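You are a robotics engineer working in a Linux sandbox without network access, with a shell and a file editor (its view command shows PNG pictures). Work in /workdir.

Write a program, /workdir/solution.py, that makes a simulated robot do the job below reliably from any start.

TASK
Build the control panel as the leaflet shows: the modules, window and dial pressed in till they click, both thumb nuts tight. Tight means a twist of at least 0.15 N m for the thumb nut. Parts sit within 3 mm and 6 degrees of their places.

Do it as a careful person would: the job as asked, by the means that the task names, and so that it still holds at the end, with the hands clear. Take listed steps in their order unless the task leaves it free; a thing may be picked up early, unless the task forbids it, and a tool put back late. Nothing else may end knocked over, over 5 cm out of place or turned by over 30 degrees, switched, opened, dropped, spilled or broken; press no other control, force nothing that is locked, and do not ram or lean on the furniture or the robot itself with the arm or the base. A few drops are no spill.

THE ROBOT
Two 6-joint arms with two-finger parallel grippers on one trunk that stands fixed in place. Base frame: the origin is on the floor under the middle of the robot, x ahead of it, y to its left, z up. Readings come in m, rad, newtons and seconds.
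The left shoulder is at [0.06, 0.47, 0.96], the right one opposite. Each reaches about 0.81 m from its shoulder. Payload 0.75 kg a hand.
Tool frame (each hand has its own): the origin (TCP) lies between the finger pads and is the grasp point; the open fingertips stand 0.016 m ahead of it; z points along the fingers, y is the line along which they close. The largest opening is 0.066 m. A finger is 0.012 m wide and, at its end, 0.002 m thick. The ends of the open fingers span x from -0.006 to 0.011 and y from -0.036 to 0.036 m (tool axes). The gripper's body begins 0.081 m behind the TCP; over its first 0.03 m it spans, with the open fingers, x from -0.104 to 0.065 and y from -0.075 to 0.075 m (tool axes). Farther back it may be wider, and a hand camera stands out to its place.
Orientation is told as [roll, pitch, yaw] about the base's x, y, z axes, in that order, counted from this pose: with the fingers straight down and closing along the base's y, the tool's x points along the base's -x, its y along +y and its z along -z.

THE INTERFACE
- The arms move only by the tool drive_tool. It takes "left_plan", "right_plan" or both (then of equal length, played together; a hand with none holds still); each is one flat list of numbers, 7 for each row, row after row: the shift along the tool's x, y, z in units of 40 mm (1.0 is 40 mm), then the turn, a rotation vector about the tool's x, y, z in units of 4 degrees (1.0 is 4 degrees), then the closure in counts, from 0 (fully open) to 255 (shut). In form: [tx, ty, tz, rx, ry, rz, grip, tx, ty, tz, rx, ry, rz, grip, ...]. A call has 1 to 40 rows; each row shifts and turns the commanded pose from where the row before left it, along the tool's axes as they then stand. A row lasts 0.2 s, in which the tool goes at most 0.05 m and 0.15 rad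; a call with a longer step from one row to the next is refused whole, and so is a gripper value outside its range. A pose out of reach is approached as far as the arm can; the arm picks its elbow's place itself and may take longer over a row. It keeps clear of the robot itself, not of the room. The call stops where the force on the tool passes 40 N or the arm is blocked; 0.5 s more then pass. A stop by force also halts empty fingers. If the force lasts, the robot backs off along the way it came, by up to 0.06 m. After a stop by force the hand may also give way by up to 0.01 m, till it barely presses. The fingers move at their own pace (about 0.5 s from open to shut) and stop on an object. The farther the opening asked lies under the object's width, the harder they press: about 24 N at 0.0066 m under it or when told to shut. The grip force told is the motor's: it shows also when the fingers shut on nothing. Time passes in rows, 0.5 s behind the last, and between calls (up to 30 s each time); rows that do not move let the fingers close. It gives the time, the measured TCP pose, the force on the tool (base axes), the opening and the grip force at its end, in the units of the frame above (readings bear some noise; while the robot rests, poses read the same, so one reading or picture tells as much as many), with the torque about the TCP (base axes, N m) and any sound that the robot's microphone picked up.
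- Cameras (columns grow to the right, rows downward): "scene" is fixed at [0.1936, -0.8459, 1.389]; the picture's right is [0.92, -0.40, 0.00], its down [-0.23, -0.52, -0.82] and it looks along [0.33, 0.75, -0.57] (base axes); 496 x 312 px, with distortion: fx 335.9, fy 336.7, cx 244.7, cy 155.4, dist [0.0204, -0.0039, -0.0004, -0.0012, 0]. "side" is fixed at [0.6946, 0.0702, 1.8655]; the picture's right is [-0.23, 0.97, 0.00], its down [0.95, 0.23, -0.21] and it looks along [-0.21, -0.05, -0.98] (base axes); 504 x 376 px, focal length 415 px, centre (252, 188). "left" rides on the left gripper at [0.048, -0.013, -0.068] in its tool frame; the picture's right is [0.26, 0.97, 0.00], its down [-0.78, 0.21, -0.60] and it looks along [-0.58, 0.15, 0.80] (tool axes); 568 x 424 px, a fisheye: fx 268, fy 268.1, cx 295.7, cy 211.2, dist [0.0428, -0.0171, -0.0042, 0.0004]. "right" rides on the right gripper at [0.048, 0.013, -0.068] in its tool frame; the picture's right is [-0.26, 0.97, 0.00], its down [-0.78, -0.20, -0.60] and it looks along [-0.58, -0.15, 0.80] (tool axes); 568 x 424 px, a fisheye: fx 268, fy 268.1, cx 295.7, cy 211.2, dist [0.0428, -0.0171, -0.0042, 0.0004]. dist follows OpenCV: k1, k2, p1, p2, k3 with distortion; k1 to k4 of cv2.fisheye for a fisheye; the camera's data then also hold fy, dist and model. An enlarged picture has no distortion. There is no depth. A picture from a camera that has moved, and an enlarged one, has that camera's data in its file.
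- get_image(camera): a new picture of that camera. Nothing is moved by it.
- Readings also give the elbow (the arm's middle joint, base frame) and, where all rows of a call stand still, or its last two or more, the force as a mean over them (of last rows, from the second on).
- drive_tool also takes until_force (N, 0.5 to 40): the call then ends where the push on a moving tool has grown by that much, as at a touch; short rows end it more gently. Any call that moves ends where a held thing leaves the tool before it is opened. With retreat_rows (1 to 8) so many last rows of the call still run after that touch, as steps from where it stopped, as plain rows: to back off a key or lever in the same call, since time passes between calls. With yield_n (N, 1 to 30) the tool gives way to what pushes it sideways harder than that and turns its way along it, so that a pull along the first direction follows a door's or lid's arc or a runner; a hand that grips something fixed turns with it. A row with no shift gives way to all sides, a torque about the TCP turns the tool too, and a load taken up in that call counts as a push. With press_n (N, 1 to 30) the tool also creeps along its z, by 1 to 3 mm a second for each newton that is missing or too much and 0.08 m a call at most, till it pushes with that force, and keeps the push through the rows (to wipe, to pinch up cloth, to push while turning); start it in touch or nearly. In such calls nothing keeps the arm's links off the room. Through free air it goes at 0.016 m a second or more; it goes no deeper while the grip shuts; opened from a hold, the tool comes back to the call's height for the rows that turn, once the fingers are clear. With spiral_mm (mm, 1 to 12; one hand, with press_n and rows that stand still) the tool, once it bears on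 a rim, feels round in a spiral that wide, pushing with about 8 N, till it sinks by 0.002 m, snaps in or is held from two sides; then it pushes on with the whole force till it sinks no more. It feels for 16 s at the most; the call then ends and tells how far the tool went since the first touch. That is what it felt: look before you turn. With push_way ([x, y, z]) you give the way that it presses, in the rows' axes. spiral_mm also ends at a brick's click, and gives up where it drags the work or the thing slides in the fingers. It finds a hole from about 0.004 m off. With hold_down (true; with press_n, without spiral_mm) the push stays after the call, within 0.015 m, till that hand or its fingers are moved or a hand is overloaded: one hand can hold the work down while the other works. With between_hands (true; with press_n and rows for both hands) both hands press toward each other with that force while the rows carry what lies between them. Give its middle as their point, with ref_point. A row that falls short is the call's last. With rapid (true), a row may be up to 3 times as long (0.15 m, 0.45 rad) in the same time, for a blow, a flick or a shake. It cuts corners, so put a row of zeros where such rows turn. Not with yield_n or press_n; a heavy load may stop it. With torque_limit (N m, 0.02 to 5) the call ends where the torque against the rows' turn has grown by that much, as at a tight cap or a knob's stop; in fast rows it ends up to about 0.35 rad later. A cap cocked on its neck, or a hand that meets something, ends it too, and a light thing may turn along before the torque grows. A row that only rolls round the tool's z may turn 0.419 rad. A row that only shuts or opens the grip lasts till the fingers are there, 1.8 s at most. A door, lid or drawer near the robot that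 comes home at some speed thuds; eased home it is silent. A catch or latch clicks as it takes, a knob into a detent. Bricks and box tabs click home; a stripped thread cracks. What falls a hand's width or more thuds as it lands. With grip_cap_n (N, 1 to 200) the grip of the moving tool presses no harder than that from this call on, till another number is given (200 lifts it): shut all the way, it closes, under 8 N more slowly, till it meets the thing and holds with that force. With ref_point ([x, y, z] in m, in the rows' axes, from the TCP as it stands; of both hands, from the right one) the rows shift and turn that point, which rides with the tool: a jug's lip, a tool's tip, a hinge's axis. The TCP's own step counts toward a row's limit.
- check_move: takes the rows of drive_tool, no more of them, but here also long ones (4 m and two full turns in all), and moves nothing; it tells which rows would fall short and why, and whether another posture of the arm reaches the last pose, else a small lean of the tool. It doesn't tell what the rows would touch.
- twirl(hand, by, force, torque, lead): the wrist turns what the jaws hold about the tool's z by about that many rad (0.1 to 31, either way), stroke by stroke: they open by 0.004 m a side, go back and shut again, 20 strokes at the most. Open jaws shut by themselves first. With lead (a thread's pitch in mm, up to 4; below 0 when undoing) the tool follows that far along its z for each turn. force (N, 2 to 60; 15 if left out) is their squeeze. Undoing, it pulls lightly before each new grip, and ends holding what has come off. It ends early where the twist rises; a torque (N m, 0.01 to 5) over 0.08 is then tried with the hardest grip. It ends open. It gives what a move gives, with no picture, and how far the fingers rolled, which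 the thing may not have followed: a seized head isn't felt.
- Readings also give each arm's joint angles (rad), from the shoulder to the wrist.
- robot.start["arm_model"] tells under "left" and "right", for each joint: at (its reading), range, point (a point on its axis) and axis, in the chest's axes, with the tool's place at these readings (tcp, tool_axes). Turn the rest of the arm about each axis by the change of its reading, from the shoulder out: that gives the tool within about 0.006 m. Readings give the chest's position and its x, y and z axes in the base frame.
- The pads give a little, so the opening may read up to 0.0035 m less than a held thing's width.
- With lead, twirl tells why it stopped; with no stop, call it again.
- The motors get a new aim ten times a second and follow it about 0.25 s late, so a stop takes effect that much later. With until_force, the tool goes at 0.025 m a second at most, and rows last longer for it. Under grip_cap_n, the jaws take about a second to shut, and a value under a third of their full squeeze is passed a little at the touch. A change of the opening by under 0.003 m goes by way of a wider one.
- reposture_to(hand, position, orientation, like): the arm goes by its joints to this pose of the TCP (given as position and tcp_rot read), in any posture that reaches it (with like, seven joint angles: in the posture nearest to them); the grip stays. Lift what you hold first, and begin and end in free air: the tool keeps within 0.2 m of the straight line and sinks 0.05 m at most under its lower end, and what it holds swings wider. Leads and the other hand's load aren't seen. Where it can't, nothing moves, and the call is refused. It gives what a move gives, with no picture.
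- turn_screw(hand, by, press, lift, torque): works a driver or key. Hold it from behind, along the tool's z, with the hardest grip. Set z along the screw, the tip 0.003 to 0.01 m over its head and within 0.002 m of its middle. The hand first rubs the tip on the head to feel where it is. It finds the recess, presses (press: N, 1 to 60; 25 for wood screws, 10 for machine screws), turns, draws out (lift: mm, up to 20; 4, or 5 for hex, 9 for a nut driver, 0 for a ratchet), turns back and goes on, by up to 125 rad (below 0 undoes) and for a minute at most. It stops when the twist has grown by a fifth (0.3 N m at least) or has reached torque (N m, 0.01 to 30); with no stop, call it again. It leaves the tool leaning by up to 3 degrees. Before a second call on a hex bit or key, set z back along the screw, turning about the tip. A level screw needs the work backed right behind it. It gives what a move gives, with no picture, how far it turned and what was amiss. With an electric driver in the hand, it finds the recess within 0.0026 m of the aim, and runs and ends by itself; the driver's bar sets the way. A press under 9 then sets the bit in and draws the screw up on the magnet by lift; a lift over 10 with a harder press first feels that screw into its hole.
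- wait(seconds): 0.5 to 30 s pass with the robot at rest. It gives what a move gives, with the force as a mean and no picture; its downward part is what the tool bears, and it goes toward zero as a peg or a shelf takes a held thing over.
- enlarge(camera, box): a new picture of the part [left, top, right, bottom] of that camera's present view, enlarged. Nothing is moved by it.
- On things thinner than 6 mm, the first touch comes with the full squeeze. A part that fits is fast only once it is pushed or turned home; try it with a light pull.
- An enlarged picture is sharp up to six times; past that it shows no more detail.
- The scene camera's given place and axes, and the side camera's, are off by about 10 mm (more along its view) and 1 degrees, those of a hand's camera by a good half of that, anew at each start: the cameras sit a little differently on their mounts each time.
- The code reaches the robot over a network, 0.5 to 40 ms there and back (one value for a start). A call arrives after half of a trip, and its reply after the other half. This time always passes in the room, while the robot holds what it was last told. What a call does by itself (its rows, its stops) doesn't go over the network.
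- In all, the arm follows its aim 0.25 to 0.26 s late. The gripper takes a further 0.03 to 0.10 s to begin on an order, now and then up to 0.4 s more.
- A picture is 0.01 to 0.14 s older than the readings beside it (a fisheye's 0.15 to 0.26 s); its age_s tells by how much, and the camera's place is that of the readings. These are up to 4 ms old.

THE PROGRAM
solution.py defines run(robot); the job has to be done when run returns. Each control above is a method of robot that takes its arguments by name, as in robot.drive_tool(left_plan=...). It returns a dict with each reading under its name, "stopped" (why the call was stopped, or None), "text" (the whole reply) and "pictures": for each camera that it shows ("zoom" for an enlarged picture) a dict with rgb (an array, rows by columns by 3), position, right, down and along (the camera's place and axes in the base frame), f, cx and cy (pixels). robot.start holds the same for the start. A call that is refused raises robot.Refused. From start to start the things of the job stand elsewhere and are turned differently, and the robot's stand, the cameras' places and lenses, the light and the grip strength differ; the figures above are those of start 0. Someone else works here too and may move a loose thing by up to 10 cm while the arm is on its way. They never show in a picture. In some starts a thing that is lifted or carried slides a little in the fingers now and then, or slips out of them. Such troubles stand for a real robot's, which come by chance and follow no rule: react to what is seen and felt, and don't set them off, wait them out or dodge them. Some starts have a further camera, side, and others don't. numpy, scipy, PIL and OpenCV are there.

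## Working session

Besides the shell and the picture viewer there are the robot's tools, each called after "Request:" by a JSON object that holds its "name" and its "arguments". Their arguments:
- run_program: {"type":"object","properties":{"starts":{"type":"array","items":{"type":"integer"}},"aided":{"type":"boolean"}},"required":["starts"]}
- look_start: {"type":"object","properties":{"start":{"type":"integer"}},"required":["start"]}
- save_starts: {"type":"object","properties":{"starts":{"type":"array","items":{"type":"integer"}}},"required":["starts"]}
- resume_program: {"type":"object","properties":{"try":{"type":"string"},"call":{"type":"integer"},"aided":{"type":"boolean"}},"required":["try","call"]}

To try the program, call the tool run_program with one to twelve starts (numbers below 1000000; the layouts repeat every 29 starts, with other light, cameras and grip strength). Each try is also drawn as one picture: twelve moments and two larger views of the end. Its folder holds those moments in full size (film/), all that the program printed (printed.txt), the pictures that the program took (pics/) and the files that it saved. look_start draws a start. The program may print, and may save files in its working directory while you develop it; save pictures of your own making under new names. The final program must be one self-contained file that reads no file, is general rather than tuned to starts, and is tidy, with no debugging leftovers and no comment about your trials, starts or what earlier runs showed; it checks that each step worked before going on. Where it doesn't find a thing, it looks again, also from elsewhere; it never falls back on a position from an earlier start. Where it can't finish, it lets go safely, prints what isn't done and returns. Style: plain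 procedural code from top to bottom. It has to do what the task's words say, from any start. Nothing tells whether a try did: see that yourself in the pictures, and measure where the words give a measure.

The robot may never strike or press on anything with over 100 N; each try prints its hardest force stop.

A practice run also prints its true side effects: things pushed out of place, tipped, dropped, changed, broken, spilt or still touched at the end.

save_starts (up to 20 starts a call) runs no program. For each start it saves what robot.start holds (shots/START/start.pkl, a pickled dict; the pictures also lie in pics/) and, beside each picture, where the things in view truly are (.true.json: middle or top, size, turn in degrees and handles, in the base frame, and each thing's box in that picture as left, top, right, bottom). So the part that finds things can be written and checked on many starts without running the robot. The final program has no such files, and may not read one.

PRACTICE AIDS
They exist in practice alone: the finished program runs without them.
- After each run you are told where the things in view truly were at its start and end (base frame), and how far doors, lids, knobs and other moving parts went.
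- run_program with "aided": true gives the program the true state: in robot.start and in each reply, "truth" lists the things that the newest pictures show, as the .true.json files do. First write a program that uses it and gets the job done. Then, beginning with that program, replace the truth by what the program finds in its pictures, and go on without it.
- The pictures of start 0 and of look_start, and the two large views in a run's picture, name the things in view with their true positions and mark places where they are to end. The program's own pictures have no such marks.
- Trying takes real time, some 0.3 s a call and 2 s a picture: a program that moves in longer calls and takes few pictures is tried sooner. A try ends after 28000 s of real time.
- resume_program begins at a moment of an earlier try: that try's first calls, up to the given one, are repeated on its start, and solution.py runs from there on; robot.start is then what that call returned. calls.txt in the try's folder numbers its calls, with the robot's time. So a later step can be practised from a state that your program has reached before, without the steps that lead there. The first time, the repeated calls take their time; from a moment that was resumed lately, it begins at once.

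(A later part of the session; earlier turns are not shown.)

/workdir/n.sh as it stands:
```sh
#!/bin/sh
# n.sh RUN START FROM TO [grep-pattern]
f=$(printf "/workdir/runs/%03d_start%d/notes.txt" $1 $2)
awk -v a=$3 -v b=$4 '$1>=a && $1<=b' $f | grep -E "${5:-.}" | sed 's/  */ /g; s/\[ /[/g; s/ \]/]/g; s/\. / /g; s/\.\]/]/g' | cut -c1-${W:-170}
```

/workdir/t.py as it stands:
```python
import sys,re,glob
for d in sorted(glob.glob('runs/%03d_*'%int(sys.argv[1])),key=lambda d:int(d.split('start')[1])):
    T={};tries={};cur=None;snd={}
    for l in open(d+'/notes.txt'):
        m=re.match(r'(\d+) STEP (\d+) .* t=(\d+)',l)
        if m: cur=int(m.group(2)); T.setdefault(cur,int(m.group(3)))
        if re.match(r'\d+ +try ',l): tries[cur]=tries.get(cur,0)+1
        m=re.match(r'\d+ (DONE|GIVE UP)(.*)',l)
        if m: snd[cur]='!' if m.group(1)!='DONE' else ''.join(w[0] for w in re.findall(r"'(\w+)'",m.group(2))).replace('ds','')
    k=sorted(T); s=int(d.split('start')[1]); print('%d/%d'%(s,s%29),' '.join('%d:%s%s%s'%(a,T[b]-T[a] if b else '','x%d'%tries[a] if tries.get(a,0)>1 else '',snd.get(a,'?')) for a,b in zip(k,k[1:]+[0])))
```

```bash
cd /workdir; cat src/80_job.py; cat dev/e21.py
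```

```text
# ---------------------------------------------------------------- sliding the panel into reach

def dragged(pose, stud, shifts):
    """The panel's poses on the way, as one stud is drawn along by each of the shifts and the far end trails it."""
    lever, ways = pose[:3, :3] @ stud, np.linspace(0, shifts, 20, axis=1)
    off = np.arctan2(np.cross(lever, shifts)[:, 2], shifts @ lever)[:, None]
    yaws = off - 2 * np.arctan(np.tan(off / 2) * np.exp(-np.linalg.norm(ways, axis=2) / 0.31))
    turns = Rotation.from_rotvec(yaws.reshape(-1, 1) * Z).as_matrix().reshape(*yaws.shape, 3, 3)
    poses = np.tile(pose, (*yaws.shape, 1, 1))
    poses[..., :3, :3] = turns @ pose[:3, :3]
    poses[..., :3, 3] += lever + ways - turns @ lever
    return poses


def loose_parts(bench):
    """The small parts that have been found and aren't fitted yet."""
    return [thing for thing in bench["things"] if thing["seat"] is None and thing["pose"] is not None and not is_large(thing)]


def nut_on(bench, stud):
    spot = carry(bench["things"][0]["pose"], stud + 42 * MM * Z)
    return next((nut for nut in things_named(bench, "thumb nut") if is_near(nut, spot, 0.012)), None)


def best_slide(bench, stud, places, leeway):
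    """The slide by this stud that brings the places best into reach: its gain, its poses, and the parts in its way."""
    pose, station = bench["things"][0]["pose"], bench["station"]
    x, y = np.mgrid[-0.252:0.253:0.009, -0.15:0.031:0.005].reshape(2, -1)
    shifts = np.vstack([np.zeros(3), np.c_[x, y, 0 * x] @ station[:3, :3].T])
    paths = dragged(pose, stud, shifts)
    parts = loose_parts(bench)
    middles = (np.reshape([middle_of(part) for part in parts], (-1, 3)) - paths[..., None, :3, 3]) @ paths[..., :3, :3]
    gaps = np.linalg.norm(np.maximum(np.abs(middles[..., :2]) - HOUSING["size"][:2] / 2, 0), axis=-1).min(1)
    in_way = gaps < np.minimum(gaps[0] - MM, [part["model"]["radius"] + 0.01 for part in parts])
    spots = np.vstack([stud, np.array(places) * MM]) @ paths[:, -1, :3, :3].transpose(0, 2, 1) + paths[:, -1, None, :3, 3]
    spans = np.array([np.linalg.norm((spots - arm["shoulder"])[..., :2], axis=2) for arm in bench["arms"]])
    handle = np.maximum(spans[:, :1, 0], spans[:, :, 0]).min(0)
    costs = ((np.maximum(spans.min(0)[:, 1:] - UPRIGHT_SPAN, 0) / leeway) ** 2).mean(1)
    costs += (paths[:, -1, :3, 0] @ station[:3, 1] / 0.3) ** 4 + np.linalg.norm(shifts, axis=1) / 0.2 + 0.4 * in_way.sum(1)
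    costs[1:] += (np.maximum(handle[1:] - 0.66, 0) / 0.03) ** 4
    heights = height_map(bench, [thing for thing in bench["things"] if thing["seat"] is not None or not is_large(thing)])
    room = cv2.distanceTransform((np.abs(heights - station[2, 3]) < MM).astype(np.uint8), cv2.DIST_L2, 3) * CELL
    border = rim(HOUSING["solids"][0]["section"], 4 * MM)[0]
    for i in np.argsort(costs):
        margins = room[cells(border @ paths[i, :, :3, :3].transpose(0, 2, 1) + paths[i, :, None, :3, 3])]
        if (margins >= np.minimum(margins[0] - MM, 6 * MM)).all():
            return {"gain": costs[0] - costs[i], "stud": stud, "path": paths[i],
                    "in way": [part for part, blocking in zip(parts, in_way[i]) if blocking]}


def slide_panel(bench, stud, end):
    """Grips the stud, or the nut that sits loose on it, and slides the panel along by it."""
    housing, nut = bench["things"][0], nut_on(bench, stud)
    shift = (carry(end, stud) - carry(housing["pose"], stud)) * [1, 1, 0]
    housing["pinches"] = [(stud / MM + 45 * Z, ANY_WAY, 22, 0) if nut else (stud / MM + 40 * Z, ANY_WAY, 6, 0)]
    onward = np.array([strain(arm, shifted(housing["pose"], shift) @ grips_of(housing)[0]) for arm in bench["arms"]])
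    choice = best_grip(bench, housing, onward, danger_zones(height_map(bench, [housing, nut])))
    if choice["cost"] >= 80:
        raise RuntimeError("the stud is out of reach")
    arm = choice["arm"]
    note(" slide panel", arm["name"], choice["cost"], stud[0], shift / MM, difference(end, housing["pose"]) / U)
    grasp(bench, housing, choice)
    start = tool_pose(arm)
    riders = [(part, inverse(housing["pose"]) @ part["pose"]) for part in loose_parts(bench) if is_on_panel(bench, part, 0)]
    try:
        move(arm, shifted(start, shift), pace=0.15)
        for force in (1.5, 3, 4.5, 6):
            miss = (shift - difference(tool_pose(arm), start)[:3]) * [1, 1, 0]
            if np.linalg.norm(miss) > 3 * MM:
                push(arm, [(shifted(start, shift), force * unit(miss))], 2)
    finally:
        shift = difference(tool_pose(arm), start)[:3] * [1, 1, 0]
        place_panel(bench, dragged(housing["pose"], stud, shift[None])[0, -1])
        for part, place in riders:
            part["pose"] = housing["pose"] @ place
        release(bench, arm, choice["gap"])
    find_panel(bench)
    note(" slid panel", shift / MM, difference(end, housing["pose"]) / U)


def bring_into_reach(bench, places, leeway):
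    """Slides the panel till these places on it are handy, after clearing its way."""
    studs = [np.array([x, y, 0]) * MM for x, y in POST_SPOTS]
    studs = [stud for stud in studs if not nut_on(bench, stud) or nut_on(bench, stud)["seat"] is None]
    unfitted = [thing for thing in bench["things"] if thing["seat"] is None and thing["name"] != "thumb nut"]
    if not studs or any(thing["pose"] is not None and is_on_panel(bench, thing) and is_large(thing) for thing in unfitted):
        return
    for _ in range(5):
        slide = max((best_slide(bench, stud, places, leeway) for stud in studs), key=lambda slide: slide["gain"])
        if slide["gain"] < 0.15:
            break
        bench["lane"] = slide["path"]
        for part in slide["in way"]:
            find(bench, part)
            put_aside(bench, part)
        if not slide["in way"]:
            slide_panel(bench, slide["stud"], slide["path"][-1])
    bench["lane"] = []


# ---------------------------------------------------------------- the job

def is_seated(bench, thing, seat):
    """Whether the part, which has just been looked at, is in its seat; a nut may still be up its stud."""
    if np.linalg.norm(difference(thing["pose"], bench["things"][0]["pose"] @ seat)[:3]) > 0.03:
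        return False
    if is_large(thing):
        off = inverse(bench["things"][0]["pose"] @ seat) @ thing["pose"]
        note(" seated?", difference(off, np.eye(4)) / U)
        return abs(yaw_of(off)) < 10 * DEG and np.abs(carry(off, thing["model"]["corners"][::2])[:, 2]).max() < 5 * MM
    view = look(nearest_arm(bench, middle_of(thing)), middle_of(thing), 0.14)
    if not sight_panel(bench, view):
        find_panel(bench)
    goal = min(goals_of(bench, thing, seat), key=lambda goal: np.linalg.norm(difference(thing["pose"], goal)[3:]))
    if thing["name"] == "thumb nut":
        goal = shifted(goal, np.clip(thing["pose"][2, 3] - goal[2, 3], 0, 6 * MM) * Z)
    sight, miss = unit(middle_of(thing) - view["pose"][:3, 3]), middle_of(thing) - carry(goal, thing["model"]["middle"])
    angles = np.abs(difference(thing["pose"], goal)[3:]) / DEG
    note(" seated?", miss / MM, angles)
    return (np.linalg.norm(miss - 0.55 * (miss @ sight) * sight) < 3 * MM
            and np.hypot(*angles[:2]) < (12 if thing["name"] == "dial" else 8) and (angles[2] < 4.5 or len(thing["alike"]) >= 24))


def press_home(bench, thing):
    """Presses the part while a click is missing, and again as long as that makes a sound."""
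    for _ in range(3):
        heard = len(bench["sounds"])
        if thing["name"] in CLICKING and clicks_missing(bench):
            tap(bench, thing)
        if len(bench["sounds"]) == heard:
            break


def mend_pops(bench, spot):
    """If a fitted part has been heard to pop out, presses the ones that lie open, the nearest to the spot first."""
    covered = panel_top(bench)["model"] is FASCIA
    fitted = [thing for thing in bench["things"] if thing["seat"] is not None and (thing["model"] is SELECTOR or not covered)]
    for thing in sorted(fitted, key=lambda thing: np.linalg.norm(middle_of(thing) - spot)) * 2:
        try:
            press_home(bench, thing)
        except RuntimeError as trouble:
            recover(bench, trouble)


def upend(thing):
    """Takes another end for the top of a plain block that sits in its socket but won't click. The plug is nearly square."""
    if not thing["upended"]:
        height = thing["model"]["size"][2] / MM
        thing["pinches"] = [((x, y, level), *rest) for (x, y, z), *rest in thing["pinches"] for level in (z, height - z)]
    thing["upended"] += 1
    thing["pose"] = tipped(thing, thing["pose"], 90 if thing["model"] is PLUG and thing["upended"] % 2 else 180)
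    note("UPEND", thing["name"], thing["upended"])


def has_snapped(bench, name):
    """Whether the part's click has been heard. Once the dial has clicked it stays, whatever is heard after."""
    return has_clicked(bench) or name == "dial" and bench["sounds"][1:2] == ["snap"]


def is_done(bench, thing, seat):
    """Looks for the part, and if it is in its seat, makes it fast. Tells whether that has come about."""
    name, sounds = thing["name"], bench["sounds"]
    find(bench, thing)
    if name == "dial" and "pop" in sounds:
        # The selector switch can't be pressed home through the dial.
        sounds.remove("due")
        try:
            if clicks_missing(bench) and is_on_panel(bench, thing):
                put_aside(bench, thing)
            mend_pops(bench, middle_of(thing))
            sounds.clear()
        finally:
            sounds.insert(0, "due")
        find(bench, thing)
    if not is_seated(bench, thing, seat):
        return False
    if name == "thumb nut":
        screw_down(bench, thing)
    press_home(bench, thing)
    if name not in CLICKING or "snap" in sounds:
        return True
    if thing["reversible"]:
        upend(thing)
    return False


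def recover(bench, trouble):
    note("TROUBLE", str(trouble)[:150])
    with suppress(RuntimeError):
        let_go(bench)
        if "panel" in str(trouble):
            find_panel(bench)


def fit_part(bench, steps):
    """Does the first of these steps of the leaflet, looking and trying again till it is done."""
    name, place = steps[0]
    later = [place for name, place in steps if name != "thumb nut"]
    seat = frame(None, np.array(place) * MM)
    spot = carry(bench["things"][0]["pose"], seat[:3, 3])
    loose = [thing for thing in things_named(bench, name) if thing["seat"] is None]
    thing = min(loose, key=lambda t: 9 if t["pose"] is None else np.linalg.norm(middle_of(t) - spot))
    bench["sounds"][:] = ["due"] * (name in CLICKING)
    for attempt in range(20):
        try:
            note("STEP", 19 - len(steps), name, attempt, "call", calls(bench))
            if name == "thumb nut":
                bring_into_reach(bench, [place, *later], [0.008] + [1 if steps[1][0] == name else 0.05] * len(later))
            elif not has_snapped(bench, name) and (name == "selector switch" or attempt > 2 and name != "circuit board"):
                bring_into_reach(bench, later, [0.06 / np.clip(attempt - 2, 1, 4)] + [0.06] * len(later[1:]))
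            if has_snapped(bench, name) or is_done(bench, thing, seat):
                break
            carry_toward_seat(bench, thing, seat)
        except RuntimeError as trouble:
            recover(bench, trouble)
    else:
        raise LookupError(f"the {name} doesn't get into its seat")
    thing["seat"] = seat
    place_panel(bench, panel_top(bench)["pose"] @ inverse(panel_top(bench)["seat"]))
    if name not in ("dial", "window"):
        mend_pops(bench, spot)
    note("DONE", name, bench["sounds"])


def run(robot):
    robot = Log(robot)
    bench = take_stock(robot)
    find_front(bench)
    # The nut on the robot's left comes first, since there is more room to slide the panel to the right.
    nuts = iter(sorted(POST_SPOTS, key=lambda spot: -spot[0] * bench["things"][0]["pose"][1, 0]))
    steps = [(name, (*next(nuts), place[2]) if name == "thumb nut" else place) for name, place in STEPS]
    for number in ONLY:
        try:
            fit_part(bench, steps[number:])
        except LookupError as trouble:
            note("GIVE UP", trouble)
            if number == 0 or robot.last["time"] > 1500:
                break
    for arm in bench["arms"]:
        park(arm)

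def run(robot):
    robot = Log(robot)
    bench = take_stock(robot)
    find_front(bench)
    T=robot.start.get('truth',[]); lying=any(t['tilt']>60 and t['name'] in('relay','coding plug') for t in T)
    for number in (0,1,4,5,6):
        try:
            if number in (4,6) and not lying:
                t=[t for t in things_named(bench,STEPS[number][0]) if t['seat'] is None][0]; find(bench,t)
                upend(t)
                if number==4: t['pose']=tipped(t,t['pose'],90)
            fit_part(bench, STEPS[number:])
        except LookupError as trouble:
            note("GIVE UP", trouble)
        if robot.last['time']>1100: break
    for arm in bench["arms"]:
        park(arm)
```

```bash
cd /workdir; python3 t.py 36 2>&1 | head -30; for s in 58 87 83 122 121 143; do echo == $s; grep -E "UPEND|GIVE UP|DONE|TROUBLE" runs/036_start$s/notes.txt | cut -c1-120; cat runs/036_start$s/printed.txt | tail -3 | cut -c1-200; done
```

```text
58/0 0:53 1:54 4:66 5:81 6:
83/25 0:61 1:76ps 4:55 5:53 6:x2
87/0 0:59 1:86 4:223x2 5:50 6:
121/5 0:99x2 1:41 4:254x2 5:36 6:x2
122/6 0:179! 1:69! 4:119! 5:58! 6:!
143/27 0:66 1:231x8 4:181x2 5:58 6:x4
== 58
133 DONE circuit board []
178 DONE selector switch ['due', 'snap']
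227 DONE coding plug ['due', 'snap']
286 DONE relay ['due', 'snap']
317 DONE relay ['due', 'snap']
== 87
138 DONE circuit board []
199 DONE selector switch ['due', 'snap']
361 DONE coding plug ['due', 'snap']
404 DONE relay ['due', 'snap']
429 DONE relay ['due', 'snap']
== 83
136 DONE circuit board []
198 DONE selector switch ['due', 'snap', 'pop', 'snap']
243 DONE coding plug ['due', 'snap']
294 DONE relay ['due', 'snap']
351 UPEND relay 1
461 DONE relay ['due', 'snap']
== 122
140 TROUBLE stopped in row 8 (right hand): the held thing left the tool; the commanded pose is now the measured one
191 TROUBLE the panel isn't where it was
200 GIVE UP the housing isn't found
215 TROUBLE the panel isn't where it was
234 GIVE UP the housing isn't found
241 UPEND coding plug 1
302 TROUBLE the panel isn't where it was
319 GIVE UP the housing isn't found
334 TROUBLE the panel isn't where it was
352 GIVE UP the housing isn't found
358 UPEND relay 1
424 TROUBLE the panel isn't where it was
442 GIVE UP the housing isn't found
== 121
162 DONE circuit board []
195 DONE selector switch ['due', 'snap']
198 UPEND coding plug 1
288 UPEND coding plug 2
297 TROUBLE the right arm falls short
380 DONE coding plug ['due', 'snap']
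405 DONE relay ['due', 'snap']
408 UPEND relay 1
497 UPEND relay 2
542 DONE relay ['due', 'snap']
== 143
145 DONE circuit board []
328 DONE selector switch ['due', 'snap']
331 UPEND coding plug 1
432 UPEND coding plug 2
479 DONE coding plug ['due', 'snap']
524 DONE relay ['due', 'snap']
530 UPEND relay 1
636 UPEND relay 2
671 TROUBLE something is in the way
690 TROUBLE the panel isn't where it was
777 TROUBLE the panel isn't where it was
889 UPEND relay 3
959 DONE relay ['due', 'snap']
```

```bash
cd /workdir; cat src/70_handling.py
```

```text
# ---------------------------------------------------------------- picking up and putting down

def smooth(share):
    share = np.clip(share, 0, 1)
    return share * share * (3 - 2 * share)


def approach(arm, pose, tolerance, lever=0, patience=6):
    """Goes over the pose, eases down to it, and corrects its aim till it is within the tolerance.

    That holds for points as far from the tool as the lever, too. Both are in mm.
    """
    if not arm["in step"]:
        get_in_step(arm)
    start = tool_pose(arm)
    way = difference(shifted(pose, 0.5 * MM * Z), start)
    times = np.linspace(0, 1, 4 + int(np.linalg.norm(way[:3]) / (5 * MM) + np.linalg.norm(way[3:]) / 0.06))[1:]
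    shares = [np.where(np.arange(6) == 2, smooth((time - 0.1) / 0.9), smooth(time / 0.5)) for time in times]
    push(arm, [(nudged(start, share * way), np.zeros(3)) for share in shares])
    sinking, blocked = np.minimum(arm["lag"], play_of(arm, pose)[1]) - 0.002, 0
    for attempt in range(patience):
        miss, yaw = difference(pose, tool_pose(arm))[:3] / MM, difference(pose, tool_pose(arm))[5]
        note("  approach", miss, yaw / DEG, np.round(arm["lag"] * 1e3))
        grace = 0.6 * attempt / patience
        if max(np.hypot(*miss[:2]), abs(yaw) * lever) < tolerance + grace and abs(miss[2]) < 1.3 + 2 * grace:
            return
        blocked += miss[2] < -3.5
        if blocked > 2:
            raise RuntimeError("something is in the way")
        if np.hypot(*miss[:2]) > 3.5 or miss[2] > 1.3 or pose[2, 2] > -0.7:
            move(arm, shifted(pose, 0.15 * miss * MM))
            # Shoulder and elbow take up their play again, to be ready to sink.
            drive(arm, [arm["angles"] + np.where([0, 1, 1, 0, 0, 0], np.maximum(sinking, arm["lag"]), arm["lag"])])
        else:
            steer(arm, np.clip(miss, -5, [5, 5, 0]) * MM, yaw)


def relax(arm, rest=0):
    """Leaves the tool where it is, each joint's command in the middle of its play."""
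    drive(arm, [arm["angles"] + play_of(arm, tool_pose(arm)).mean(0)], rest)


def lift(arm, height, rest=0):
    pose = tool_pose(arm)
    move(arm, shifted(pose, 2 * MM * Z), shifted(pose, 0.3 * height * Z), shifted(pose, height * Z), pace=0.4, rest=rest)


def lift_off(arm):
    """Takes the load off the fingertips by the shoulder alone, so that they don't scrape."""
    lag = arm["lag"].copy()
    lag[1] = play_of(arm, tool_pose(arm))[0, 1] - 0.008
    drive(arm, [arm["angles"] + lag])


def reach_for(bench, thing, choice):
    """Brings the open fingers to the thing, after a last look at it from just above."""
    arm = choice["arm"]
    set_gap(arm, max(choice["gap"], 0.025))
    travel(bench, arm, shifted(thing["pose"] @ choice["reach"], 0.035 * Z))
    if thing["seat"] is not None:
        seen = sight_panel(bench, look(arm, carry(thing["pose"] @ choice["reach"], PAD), 0.12))
    else:
        target = carry(thing["pose"] @ choice["reach"], PAD) if is_large(thing) else middle_of(thing)
        view, others = look(arm, target, min(thing["model"]["radius"], 0.1) + 0.02), neighbours(bench, thing, thing["pose"])
        score, pose = recognise(view, thing, [shifted(thing["pose"], z * MM * Z) for z in (0, -3, 3)], 9, others)
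        note(" hover", score, difference(pose, thing["pose"]) / U)
        show(view, thing["model"], pose, others, score)
        seen = score > (0.68 if is_large(thing) else 0.5)
        thing["pose"] = pose if seen else thing["pose"]
    if not seen:
        raise RuntimeError(f"the {thing['name']} isn't where it was")
    set_gap(arm, choice["gap"])
    approach(arm, thing["pose"] @ choice["reach"], 1.2)


def grasp(bench, thing, choice):
    arm = choice["arm"]
    reach_for(bench, thing, choice)
    set_gap(arm, 0)
    drive(arm, [], 3)
    note(" gap", arm["gap"] / MM, choice["width"] / MM)
    if not choice["width"] - 4 * MM < arm["gap"] < choice["width"] + 6 * MM:
        release(bench, arm, choice["gap"])
        raise RuntimeError(f"the fingers missed the {thing['name']}")


def release(bench, arm, gap):
    """Opens the fingers where they are, and lifts them clear."""
    hold, bench["hold"] = bench["hold"], None
    relax(arm)
    if hold:
        hold["thing"]["pose"] = tool_pose(arm) @ inverse(hold["grip"])
    set_gap(arm, gap)
    drive(arm, [], 3)
    lift(arm, 0.035)


def check_hold(bench):
    """Measures how the thing lies in the fingers. It may slide and pivot between the pads, and seldom cants."""
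    hold = bench["hold"]
    arm, thing = hold["arm"], hold["thing"]
    if arm["gap"] < hold["width"] - 4 * MM:
        raise RuntimeError(f"the {thing['name']} has slipped out of the fingers")
    pad = carry(tool_pose(arm), PAD)
    target = pad if is_large(thing) else carry(tool_pose(arm) @ inverse(hold["grip"]), thing["model"]["middle"])
    view = look(arm, target, min(thing["model"]["radius"], 0.1) + 0.012)
    tool, score, pose = tool_pose(arm), -1, None
    axes = np.kron(np.eye(2), tool[:3, :3])
    for enough, most_pitch, most_cant in ((0.72, 5, 0), (0.66, 50, 0), (0, 45, 30)):
        angles = sorted(np.mgrid[-most_cant:most_cant + 1:5, -most_pitch:most_pitch + 1:5, :1].reshape(3, -1).T * DEG,
                        key=np.linalg.norm)
        guesses = [tool @ pivoted(angle) @ inverse(hold["grip"]) for angle in angles]
        doubt = spread(4, 8) if most_cant or is_large(thing) else spread([4, 1, 4], [0.7, 5, 0.7])
        result = recognise(view, thing, guesses, 4 + most_pitch / 10, (), axes @ doubt @ axes.T)
        note(" hold", result[0], difference(inverse(tool) @ result[1], inverse(hold["grip"])) / U)
        if result[0] > score + 0.07:
            score, pose = result
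        if score > enough:
            break
    show(view, thing["model"], pose, (), score)
    if score < (0.6 if is_large(thing) else 0.42):
        raise RuntimeError(f"the {thing['name']} can't be made out between the fingers")
    thing["pose"], hold["grip"] = pose, inverse(pose) @ tool


def set_down(bench, pose):
    """Puts the held thing down at about that pose."""
    hold = bench["hold"]
    arm, tool = hold["arm"], pose @ hold["grip"]
    move(arm, shifted(tool, 8 * MM * Z), shifted(tool, 4 * MM * Z), shifted(tool, -MM * Z), pace=0.15, rest=1)
    for _ in range(3):
        before = tool_pose(arm)
        move(arm, shifted(before, -3 * MM * Z))
        if before[2, 3] - tool_pose(arm)[2, 3] < 1.2 * MM:
            break
    note(" set down", difference(tool_pose(arm), tool) / U)
    release(bench, arm, opening(hold["width"], 7))


def let_go(bench):
    """Ends a try that went wrong: puts down what is held, and lifts the hands clear."""
    hold = bench["hold"]
    if hold:
        arm, thing = hold["arm"], hold["thing"]
        thing["pose"] = tool_pose(arm) @ inverse(hold["grip"])
        try:
            relax(arm, rest=2)
            if arm["gap"] > 3 * MM:
                pose = best_stopover(bench, hold)[1]
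                travel(bench, arm, shifted(pose @ hold["grip"], 0.02 * Z))
                set_down(bench, pose)
            else:
                middle = middle_of(thing)
                thing["pose"] = resting(thing["model"], thing["pose"][:3, :3], middle, height_map(bench, [thing])[cells(middle)])
        except RuntimeError:
            release(bench, arm, opening(hold["width"], 5))
        bench["hold"] = None
    for arm in bench["arms"]:
        if tool_pose(arm)[2, 3] < bench["station"][2, 3] + 0.06:
            lift(arm, 0.04)


# ---------------------------------------------------------------- fitting parts to their seats

# How far above its seat a part first meets the socket or the peg that it goes into or over, in mm.
ENTRY = {"circuit board": 22, "selector switch": 4.7, "display": 4.7, "buzzer": 3.9, "coding plug": 4.7, "relay": 4.7,
         "grey button": 9.9, "green button": 9.9, "red button": 9.9, "light ring": 24, "fascia": 15, "thumb nut": 12,
         "dial": 12, "window": 3}
ON_SHAFT = ("light ring", "dial")
# The parts that are let go so many mm above their seats, to slide down by themselves.
LET_GO = {"light ring": 19.5, "thumb nut": 6.5}
# Where a small part is tried on its seat after each look, in mm toward the shoulder and sideways.
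TRIES = [[(0, 0), (1.7, 0), (-1.7, 0)], [(0, 0), (0.8, 1.7), (0.8, -1.7), (3.3, 0)],
         [(-1, 1.7), (-1, -1.7), (-3.3, 0), (2.6, 1.7), (2.6, -1.7)]]
CLICKING = ("selector switch", "display", "buzzer", "coding plug", "relay", "window", "dial")


def height_over(hold, goal):
    """How far the held thing is above the goal, in mm."""
    return ((tool_pose(hold["arm"]) @ inverse(hold["grip"]))[2, 3] - goal[2, 3]) / MM


def sink(bench, goal, tool, enough):
    """Lowers the part bit by bit to enough mm over the goal, wriggling it where it is held up. Gives the height reached."""
    hold = bench["hold"]
    arm, name = hold["arm"], hold["thing"]["name"]
    step, radius, load, patience = (3, 1.2, 1, 3) if is_large(hold["thing"]) else (1.2, 0, 0, 0) if name in ON_SHAFT else (1.8, 0.8, 1.1, 3)
    height, held_up, stalls = height_over(hold, goal), 0, 0
    while height > enough and stalls <= patience and not has_clicked(bench):
        tool = frame(tool[:3, :3], np.where([height < ENTRY[name] - 2] * 2 + [True], tool_pose(arm)[:3, 3], tool[:3, 3]))
        if stalls:
            angles = np.linspace(0, 2 * np.pi, 4 + 2 * stalls)
            push(arm, [(shifted(tool, (radius * stalls * way - step * Z) * MM), stalls * (0.2 * way - load * Z))
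                       for way in [*np.c_[np.cos(angles), np.sin(angles), 0 * angles], np.zeros(3)]], 1)
        else:
            miss = 0.8 * difference(tool, tool_pose(arm)) * (height > ENTRY[name] - 0.5)
            steer(arm, miss[:3] - step * MM * Z, miss[5])
        before, height = height, height_over(hold, goal)
        note("  down", stalls, difference(tool_pose(arm) @ inverse(hold["grip"]), goal)[:3] / MM - ENTRY[name] * Z)
        held_up = max(held_up + 0.8 * step - (before - height), 0)
        stalls = stalls + 1 if before - height < 0.6 and held_up > np.clip(height - ENTRY[name] + 1.5, 2, 4) else 0
    return height


def feel_in(bench, goal, tries):
    """Tries the part on its seat here and there, till it goes in."""
    hold = bench["hold"]
    arm, name, large = hold["arm"], hold["thing"]["name"], is_large(hold["thing"])
    inward, enough = toward_shoulder(arm, goal[:3, 3]), LET_GO.get(name, 0.5)
    hover = ENTRY[name] + (4.5 if large else 2.8 if name in ON_SHAFT else 2.5)
    for k, (x, y) in enumerate(tries):
        tool = shifted(goal @ hold["grip"], (x * inward + y * np.cross(Z, inward) + hover * Z) * MM)
        if k:
            lift_off(arm)
            lift(arm, (max(hover - height_over(hold, goal), 3) + 3) * MM)
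        elif name == "circuit board":
            approach(arm, shifted(tool, 16 * MM * Z), 1.2)
        approach(arm, tool, 0.7, 200 * large, 14 if name == "dial" else 6)
        if name == "dial":
            # It is let go just over the shaft, since any side force would lever the selector switch out.
            set_gap(arm, opening(hold["width"], 3))
            drive(arm, [], 2)
            return True
        height = sink(bench, goal, tool, enough)
        note(" try", name, x, y, "lean", int(np.arccos(-tool[2, 2]) / DEG), height - ENTRY[name], bench["sounds"])
        if height <= max(enough, 0.4 * ENTRY[name], 1.75) or has_clicked(bench):
            return True
    return False


def clicks_missing(bench):
    """How many parts have yet to click: a part snaps as it goes home, and pops if it comes out again."""
    return max(0, len(bench["sounds"]) - 2 * bench["sounds"].count("snap"))


def has_clicked(bench):
    return "due" in bench["sounds"] and not clicks_missing(bench)


def tap(bench, thing):
    """Presses a part in its seat with the fingertips, ever harder till it is heard. They straddle the selector's shaft."""
    straddling = thing["model"] is SELECTOR
    ring = [ring for ring in things_named(bench, "light ring") if straddling and is_near(ring, middle_of(thing), 0.01)]
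    top = (12 + 10 * len(ring)) * MM if straddling else thing["model"]["size"][2]
    target = dict(thing, pinches=[((0, 0, top / MM + 4), ANY_WAY, 9 * straddling, 0)], failed=[])
    choice = best_grip(bench, target, np.zeros((2, 1)), danger_zones(height_map(bench, [thing, *ring])))
    note(" tap", thing["name"], choice["cost"])
    if choice["cost"] >= 80:
        raise RuntimeError(f"there is no way to press the {thing['name']}")
    arm, reach = choice["arm"], choice["reach"]
    # The soft arm pushes outward as it pushes down, so its way slants inward.
    way = (0.35 * toward_shoulder(arm, middle_of(thing)) - Z) * MM
    lowest = carry(reach, np.array([4 - np.clip(50 * reach[2, 0], -5, 5), 0, 15]) * MM)
    reach = shifted(reach, top * Z - lowest - 7 * way @ thing["pose"][:3, :3])
    heard = len(bench["sounds"])
    reach_for(bench, thing, dict(choice, reach=reach, gap=18 * MM * straddling))
    push(arm, [(shifted(tool_pose(arm), 1.5 * way), np.zeros(3))])
    step = np.linalg.solve(chain(arm, arm["angles"])[1], np.r_[way, 0, 0, 0])
    for size in [0.8] * 16 + [2] * 5:
        if len(bench["sounds"]) == heard:
            drive(arm, [arm["angles"] + arm["lag"] + size * step])
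            note("  press", difference(tool_pose(arm), thing["pose"] @ reach)[:3] / MM - 7 * way / MM, np.round(arm["lag"] * 1e3))
    lift_off(arm)
    lift(arm, 0.035)


def goals_of(bench, thing, seat):
    """The poses in which the thing sits right on the seat."""
    return bench["things"][0]["pose"] @ seat @ thing["alike"]


def hover_over(thing, goal, grip, height=32):
    """The tool's pose so many mm over the seat's entry, drawn back till the camera sees the seat past the part."""
    tool = goal @ grip
    return shifted(tool, ((ENTRY[thing["name"]] + height) * Z - 0.4 * height * unit(tool[:3, 0] * [1, 1, 0])) * MM)


def put_in_seat(bench, seat, which):
    """Brings the held part into its seat, and presses it home."""
    hold = bench["hold"]
    arm, thing = hold["arm"], hold["thing"]
    name = thing["name"]
    for attempt, tries in enumerate(TRIES[1:2] if is_large(thing) else TRIES):
        over = hover_over(thing, goals_of(bench, thing, seat)[which], hold["grip"])
        if attempt:
            lift(arm, 0.015)
            move(arm, over, rest=2)
        else:
            travel(bench, arm, over)
        check_hold(bench)
        if not is_large(thing) and not sight_panel(bench, look(arm, goals_of(bench, thing, seat)[0][:3, 3], 0.11)):
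            raise RuntimeError("the panel isn't where it was")
        goal = goals_of(bench, thing, seat)[which]
        if feel_in(bench, goal, tries):
            break
        truth(arm, name)
    else:
        raise RuntimeError(f"the {name} doesn't go into its seat")
    release(bench, arm, opening(hold["width"], 3))
    if name in ON_SHAFT:
        thing["pose"] = goal
    truth(arm, name)


def is_on_panel(bench, thing, margin=0.018):
    return (np.abs(carry(inverse(bench["things"][0]["pose"]), middle_of(thing))) < HOUSING["size"] / 2 + margin)[:2].all()


def plan_grip(bench, thing, goals):
    thing["origin"] = thing["pose"]
    choice, stops = plan_route(bench, thing, goals)
    if choice["cost"] >= 80:
        raise RuntimeError(f"there is no way to grip the {thing['name']}")
    reach = thing["pose"] @ choice["reach"]
    note(" plan", choice["arm"]["name"], choice["cost"], "lean", np.arccos(min(1, -reach[2, 2])) / DEG, "width", choice["width"] / MM, "stretch", stretch(choice["arm"], reach) / MM)
    return dict(choice, thing=thing, stops=stops)


def pick_up(bench, hold):
    """Grips and lifts the thing. The grip counts as failed till the thing has been put down well."""
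    thing = hold["thing"]
    thing["failed"].append((thing["pose"] @ hold["reach"])[:3, :3])
    grasp(bench, thing, hold)
    thing["handled"], bench["hold"] = True, hold
    lift(hold["arm"], 0.03, 2)
    check_hold(bench)


def put_down(bench, pose):
    hold = bench["hold"]
    travel(bench, hold["arm"], shifted(pose @ hold["grip"], 0.02 * Z))
    check_hold(bench)
    set_down(bench, pose)
    hold["thing"]["failed"].pop()


def put_aside(bench, thing):
    """Takes the thing to a free place on the mat."""
    hold = plan_grip(bench, thing, thing["pose"][None])
    pick_up(bench, hold)
    put_down(bench, best_stopover(bench, hold)[1])


def carry_toward_seat(bench, thing, seat):
    """Takes the part into its seat, or to the next stopover on the way."""
    hold = plan_grip(bench, thing, goals_of(bench, thing, seat))
    arm, goal = hold["arm"], goals_of(bench, thing, seat)[0]
    hides_panel = is_large(thing) and is_on_panel(bench, thing)
    if is_large(thing) and not hides_panel and strain(arm, goal @ hold["grip"]) < 15:
        set_gap(arm, FULL_GAP)
        travel(bench, arm, hover_over(thing, goal, hold["grip"], 110))
        if not sight_panel(bench, look(arm, goal[:3, 3], 0.2)):
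            raise RuntimeError("the panel isn't where it was")
    pick_up(bench, hold)
    zones = danger_zones(height_map(bench, [thing]))
    (cost,), (which,) = seating_costs(arm, thing, goals_of(bench, thing, seat), hold["grip"][None], [hold["width"]], zones)
    detour, pose = best_stopover(bench, hold)
    note(" seat cost", cost, "detour", detour)
    if cost < detour + 1.5 and not hides_panel:
        put_in_seat(bench, seat, which)
        thing["failed"].pop()
    else:
        put_down(bench, pose)
```

```bash
cd /workdir; W=150 ./n.sh 36 122 85 200 | head -70; echo ======; W=150 ./n.sh 36 83 95 140 | head -60
```

```text
85 examine circuit board right 0.92 [-0.2 -0.4 0.2] tilt 0.08 foot 9.13
85 plan right 0.67 lean 9.97 width 19.70 stretch 477.33
87 astray [4.8 8.1 2.1 0 -0 0.2]
90 panel 0.65 [0.7 0.8 -0.7 0.2 0.2 0.2]
90 panel 0.64 [1.8 4.2 -4 0 0 0.2]
93 hover 0.89 [0.3 -0.3 -0.1 0.1 0.3 -0.1]
94 approach [0.7 0.4 0.2] -0.11 [-6 -9 -4 3 -3 -4]
95 gap 18.90 19.70
97 hold 0.82 [-0.6 -0.1 -0.7 0.5 -0.2 0.1]
97 seat cost 0.31 detour 3.27
100 hold 0.84 [0.1 0 0.2 -0.5 0 0.1]
101 approach [0.6 1.5 3.1] 0.19 [-5 -18 -12 4 4 -7]
103 approach [-1 -0.1 -1.7] 0.08 [-2 -21 -12 4 -3 -6]
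104 approach [-0.9 -0.1 -1.7] 0.08 [-3 -18 -11 7 -2 -8]
105 approach [-0.3 0.8 -0.9] 0.00 [-0 -7 -7 4 -0 -4]
106 approach [-0.4 0.8 -0.8] 0.00 [0 -6 -6 9 -4 -6]
107 approach [-0.4 0.8 -0.9] 0.09 [1 -5 -6 9 -7 -6]
108 approach [-0.8 -0.2 -0.7] 0.01 [1 -4 -5 11 -6 -7]
109 down 0 [1 1.1 4.7]
110 down 0 [1 1.1 4.6]
111 down 1 [0.8 0.4 4.6]
112 down 2 [1 0.9 4.7]
113 down 3 [-1.6 -4.5 -7.9]
114 down 0 [-1.6 -4.1 -8.7]
115 down 0 [-1.4 -3.9 -8.8]
116 down 1 [-2.5 -5.2 -14.5]
117 down 0 [-2.4 -4.9 -14.4]
118 down 1 [-2.2 -4.7 -16.2]
119 down 0 [-2.1 -4.7 -16.1]
120 down 1 [-1.6 -4.3 -16.8]
121 down 0 [-1.6 -4.3 -16.9]
122 down 1 [-1.2 -4 -16.9]
123 down 2 [-0.7 -4.1 -17]
124 down 3 [-0.2 -3.6 -17.4]
124 try circuit board 0 0 lean 9 -17.41 []
128 TRUE circuit board [0 0] foot 8.00 yaw 0.00 tilt 0 housing [0.499, -0.048] -91.00
128 STEP 0 circuit board 1 call 128 t=206 cpu=63
131 examine circuit board right 0.89 [-1 0.1 1.3] tilt 0.04 foot 8.43
131 seated? [3.6 -1.1 5.9 -0 0 0]
131 plan right 0.78 lean 0.04 width 19.70 stretch 567.04
134 hover 0.84 [0.6 -0.2 -0.3 -0 0.1 -0.1]
135 approach [-0.2 -0.9 -0.8] 0.12 [-6 -13 3 2 -5 -7]
136 gap 18.20 19.70
138 hold 0.85 [3.1 -2 6.9 -2 9.4 3.7]
138 seat cost 0.38 detour 3.24
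140 TEXT stopped in row 8 (right hand): the held thing left the tool; the commanded pose is now the measured one
140 TROUBLE stopped in row 8 (right hand): the held thing left the tool; the commanded pose is now the measured one
141 STEP 0 circuit board 2 call 141 t=224 cpu=65
144 examine circuit board right 0.19 [-3.3 8.3 1.1] tilt 14.12 foot -21.99
147 examine circuit board right 0.11 [0.8 2.1 1.9] tilt 6.47 foot -7.32
150 examine circuit board right 0.09 [2.1 1.2 -0.3] tilt 3.32 foot -6.49
153 examine circuit board right 0.19 [20.9 -0.5 19.4] tilt 34.91 foot -28.20
159 search circuit board 1.54 [460.7 -57.1 757.2]
162 examine circuit board right 0.43 [0.9 -6 6.9] tilt 6.22 foot -9.66
165 examine circuit board right 0.87 [-5.5 -12.1 30.9] tilt 14.12 foot 3.76
168 examine circuit board right 0.90 [-6.8 -12 31.2] tilt 13.89 foot 4.05
168 plan right 1.39 lean 12.15 width 19.70 stretch 569.70
171 hover 0.84 [1.3 0.2 -0.1 0.1 0.3 -0]
172 approach [-0.2 -0.7 -1.2] -0.05 [-6 -10 -0 4 -3 -5]
173 gap 19.10 19.70
175 hold 0.85 [0.8 -0 0.7 0 0.1 0]
175 seat cost 0.32 detour 3.26
178 hold 0.85 [0.3 -0.2 -0.1 0.5 -4.6 2.4]
180 set down [0.6 3 12 0.7 -0.4 -0]
183 STEP 0 circuit board 3 call 183 t=300 cpu=82
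186 examine circuit board right 0.88 [4.2 -1.2 6.5] tilt 11.42 foot 5.04
186 plan right 1.50 lean 11.42 width 19.70 stretch 454.96
188 astray [5.6 7.1 1.5 -0.3 0.2 0.2]
191 panel 0.04 [0.4 -4.7 2 0 0 0.6]
191 panel 0.11 [-15.1 0.8 -12.7 -0 -0 -10.7]
======
95 approach [1.2 0.1 -1] 0.10 [-7 -6 -6 4 -2 -6]
96 gap 18.00 19.70
98 hold 0.83 [0.4 0.4 1.1 -0.4 -0.1 -0.6]
98 seat cost 1.12 detour 5.14
100 astray [0.7 -4.6 7.3 -0.8 -0.7 -0.3]
103 hold 0.77 [0.4 -0.1 0.3 0.4 0.9 -0.5]
104 approach [1.9 -0.1 3.4] 0.12 [-6 -16 -4 0 -5 -3]
106 approach [0.5 0.2 1.9] 0.03 [-6 -17 -12 -1 1 0]
108 approach [1.2 0.2 1.4] 0.20 [-6 -18 -6 0 -2 -2]
109 approach [0.6 -0.6 0.9] 0.08 [-5 -11 -6 3 -2 -3]
110 approach [1 -0.8 2.7] -0.03 [-6 -12 -10 5 -3 -5]
112 approach [0.8 0.2 2.9] 0.25 [-5 -13 -10 -2 4 1]
114 approach [1.2 -1 1.7] 0.23 [-5 -14 -7 -2 -7 8]
116 approach [-0.6 0.3 1] -0.40 [-5 -14 -6 3 -1 -3]
117 approach [0.7 -0.3 2.5] -0.30 [-4 -14 -12 -1 4 -6]
120 down 0 [-0.3 1 0.2]
121 down 0 [1 -1.3 -0.8]
122 down 0 [1.2 -1.4 -0.9]
123 down 1 [-1 1.1 -7.5]
124 down 0 [-0.9 0.9 -7.6]
125 down 1 [-2.8 2.1 -15.3]
126 down 0 [-2.9 2.1 -15.2]
127 down 1 [-5.6 3.7 -21.5]
128 down 0 [-5.7 3.5 -21.3]
129 down 1 [-5.2 2.6 -21.9]
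129 try circuit board 0 0 lean 20 -21.93 []
133 TRUE circuit board [0 0] foot 8.00 yaw 0.00 tilt 0 housing [0.533, 0.022] -82.00
133 STEP 0 circuit board 1 call 133 t=204 cpu=59
136 examine circuit board left 0.90 [-1.1 1.6 0.4] tilt 0.22 foot 7.53
136 seated? [-4.8 -6.1 0.5 0.1 -0.1 4.2]
136 DONE circuit board []
136 STEP 1 selector switch 0 call 136 t=207 cpu=60
136 slide panel right 0.33 0.14 [-39.9 -2.1 0] [-22.2 -1 0 0 -0 -7.4]
140 panel 0.90 [0.6 2.4 0.2 0.1 -0.1 0.1]
```

```bash
cd /workdir; ls runs/036_start122 runs/036_start122/film | head -40; cat v.py
```

```text
runs/036_start122:
calls.txt
film
film.png
log.pkl
notes.txt
pics
printed.txt
shown.pkl
solution.py
state0082.pkl
state0128.pkl
state0141.pkl
state0183.pkl
state0200.pkl
state0241.pkl
state0264.pkl
state0287.pkl
state0319.pkl
state0358.pkl
state0382.pkl
state0409.pkl
v0079.jpg
v0085.jpg
v0090.jpg
v0093.jpg
v0097.jpg
v0100.jpg
v0131.jpg
v0134.jpg
v0138.jpg
v0144.jpg
v0147.jpg
v0150.jpg
v0153.jpg
v0162.jpg
v0165.jpg
v0168.jpg
v0171.jpg
v0175.jpg
# v.py RUN START n1 n2 ... : contact sheet of overlays (S size, s start, r run, c crop%)
import sys,cv2,os,numpy as np
r,s=map(int,sys.argv[1:3]); ims=[]; S=330; C=100; cv2.imwrite('/workdir/tmp/a.png',np.zeros((8,8)))
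for a in sys.argv[3:]:
    if a[0]=='S': S=int(a[1:]); continue
    if a[0]=='s': s=int(a[1:]); continue
    if a[0]=='r': r=int(a[1:]); continue
    if a[0]=='c': C=int(a[1:]); continue
    f=[f for f in ['/workdir/runs/%03d_start%d/v%04d.jpg'%(r,s,int(a)+d) for d in (0,1,-1,2,-2,3,4,5)] if os.path.exists(f)]
    if not f: continue
    im=cv2.imread(f[0]); h,w=im.shape[:2]; i,j=h*(100-C)//200,w*(100-C)//200; im=im[i:h-i,j:w-j]
    k=S/max(im.shape[:2]); im=cv2.resize(im,(int(im.shape[1]*k),int(im.shape[0]*k)),interpolation=cv2.INTER_AREA)
    if C<100: cv2.putText(im,f[0][-8:-4],(2,12),0,.45,(0,255,255),1)
    ims.append(np.pad(im,((0,S-im.shape[0]),(0,S-im.shape[1]),(0,0))))
c=min(len(ims),1400//S); ims+=[ims[0]*0]*(-len(ims)%c); cv2.imwrite('/workdir/tmp/a.png',np.vstack([np.hstack(ims[i:i+c]) for i in range(0,len(ims),c)]))
```

```bash
cd /workdir; W=150 ./n.sh 36 83 294 470 | grep -v -E "approach|press \[" | head -90
```

```text
294 DONE relay ['due', 'snap']
294 STEP 6 relay 0 call 294 t=391 cpu=69
297 examine relay left 0.99 [1.2 1.1 -2] tilt 2.13 foot -10.89
297 plan left 0.20 lean 2.13 width 20.00 stretch 338.87
300 hover 0.96 [0.3 -1.3 2.6 0.2 2.3 0.5]
302 gap 18.70 20.00
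304 hold 0.98 [-1 -0.3 -0.2 0.4 -0.8 -0.5]
304 seat cost 0.04 detour 2.59
307 hold 0.98 [0 0.1 0.5 0.2 0.5 -0]
308 panel 0.86 [0.4 -0 0.1 -0.3 -0.1 0.1]
310 down 0 [-0.2 -0.5 1.3]
311 down 0 [-0.4 -0.3 -0.4]
312 down 0 [-0.5 -0.3 -0.9]
313 down 0 [-0.4 -0.4 -2.9]
314 down 0 [-0.5 -0.5 -4]
315 down 0 [-0.4 -0.6 -4.2]
315 try relay 0 0 lean 0 -4.25 ['due']
319 TRUE relay [-121.5 -28.1] foot 9.00 yaw 0.00 tilt 90 housing [0.532, -0.005] -91.00
319 STEP 6 relay 1 call 319 t=421 cpu=70
322 examine relay left 0.89 [-1.1 1.7 4.6] tilt 2.92 foot 13.89
323 panel 0.82 [-0.9 1.6 1 0.3 0.3 -0.1]
323 seated? [-0.9 -0.4 2.7] [2.8 1.7 0.8]
323 tap relay 0.01
326 hover 0.94 [0.5 -0.3 -0.6 3 0.6 0.9]
351 UPEND relay 1
351 plan left 21.63 lean 45.19 width 15.00 stretch 467.29
354 hover 0.99 [1.6 -0.9 -6.4 -2.8 1.1 0.2]
358 gap 15.20 15.00
360 hold 0.78 [0.2 -0 -1.8 -1 -3.2 1.5]
360 seat cost 1000.00 detour 15.10
363 hold 0.68 [-0.2 0.4 0 0 2.2 -0.9]
363 hold 0.77 [-3.3 -0.6 5.7 0.4 31.3 -0.6]
365 set down [-2.3 -8.4 11.8 -1.5 -0.3 -0.1]
368 STEP 6 relay 2 call 368 t=479 cpu=72
372 examine relay right 0.85 [1.6 -1 -10.5] tilt 91.22 foot 1.42
375 examine relay right 0.84 [1.8 -0.4 -13] tilt 90.94 foot -1.00
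375 plan right 12.09 lean 1.24 width 15.00 stretch 457.94
378 hover 0.84 [0.1 -0.9 3 -0.3 -1.6 -2.1]
380 gap 13.70 15.00
382 hold 0.89 [0.6 0.4 1 0 0.5 -0]
382 seat cost 1000.00 detour 12.08
385 hold 0.92 [-0 -0.4 0 -0.3 0.7 0.4]
387 set down [1.4 1.3 1.1 0.4 -0.7 -0.1]
390 STEP 6 relay 3 call 390 t=512 cpu=74
393 examine relay right 0.88 [0.3 -0.8 0.1] tilt 91.50 foot 1.01
396 examine relay right 0.96 [0.4 -0.4 -2.1] tilt 89.87 foot -0.93
396 plan right 9.40 lean 44.87 width 15.00 stretch 468.63
399 hover 0.96 [-0.7 -0.5 0.8 -0.4 0.1 0.2]
403 gap 13.60 15.00
405 hold 0.94 [1.2 -0.2 -0.4 0.4 -0.3 -0.5]
405 seat cost 1000.00 detour 6.04
408 hold 0.99 [0.7 0.4 -1.4 -0.2 1.6 0.1]
410 set down [0.6 2.6 0.2 0.2 -0.2 0.3]
413 STEP 6 relay 4 call 413 t=547 cpu=77
416 examine relay right 0.81 [1.8 0.1 0.2] tilt 1.87 foot 0.22
416 plan left 0.06 lean 1.87 width 20.00 stretch 571.49
420 hover 0.86 [0.4 -0.2 -1 -1.9 2 0.2]
422 gap 18.70 20.00
424 hold 0.97 [0.4 0.3 0.6 0.1 1.3 0.1]
424 seat cost 0.05 detour 2.59
427 hold 0.93 [0 0.1 0.1 0.1 -0.4 0.2]
428 panel 0.46 [3.8 0.8 12 0 0.1 2.3]
428 panel 0.63 [3.4 -1.2 15 1.1 -0.3 2.3]
432 down 0 [-0 -0.8 1.2]
433 down 0 [-1.2 0.1 -2.5]
434 down 0 [-1.6 0.4 -4]
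435 down 0 [-1.3 0.3 -5.2]
435 try relay 0 0 lean 1 -5.22 ['due']
439 TRUE relay [-119.6 -32.9] foot 26.00 yaw 181.00 tilt 8 housing [0.536, -0.003] -89.00
439 STEP 6 relay 5 call 439 t=580 cpu=79
442 examine relay left 0.86 [-1.9 -0.4 -0.2] tilt 5.08 foot 26.42
443 panel 0.71 [-1.7 0.5 0.9 0.5 -0.7 -0]
443 panel 0.70 [-1.8 0.5 1 0.5 -0.7 -0.1]
443 seated? [-0.9 -1.2 -0.4] [4 1.6 1]
443 tap relay 0.05
446 hover 0.92 [0.7 -0.6 -0.7 -2.1 -0.6 -0.6]
459 TEXT heard: snap
461 DONE relay ['due', 'snap']
```

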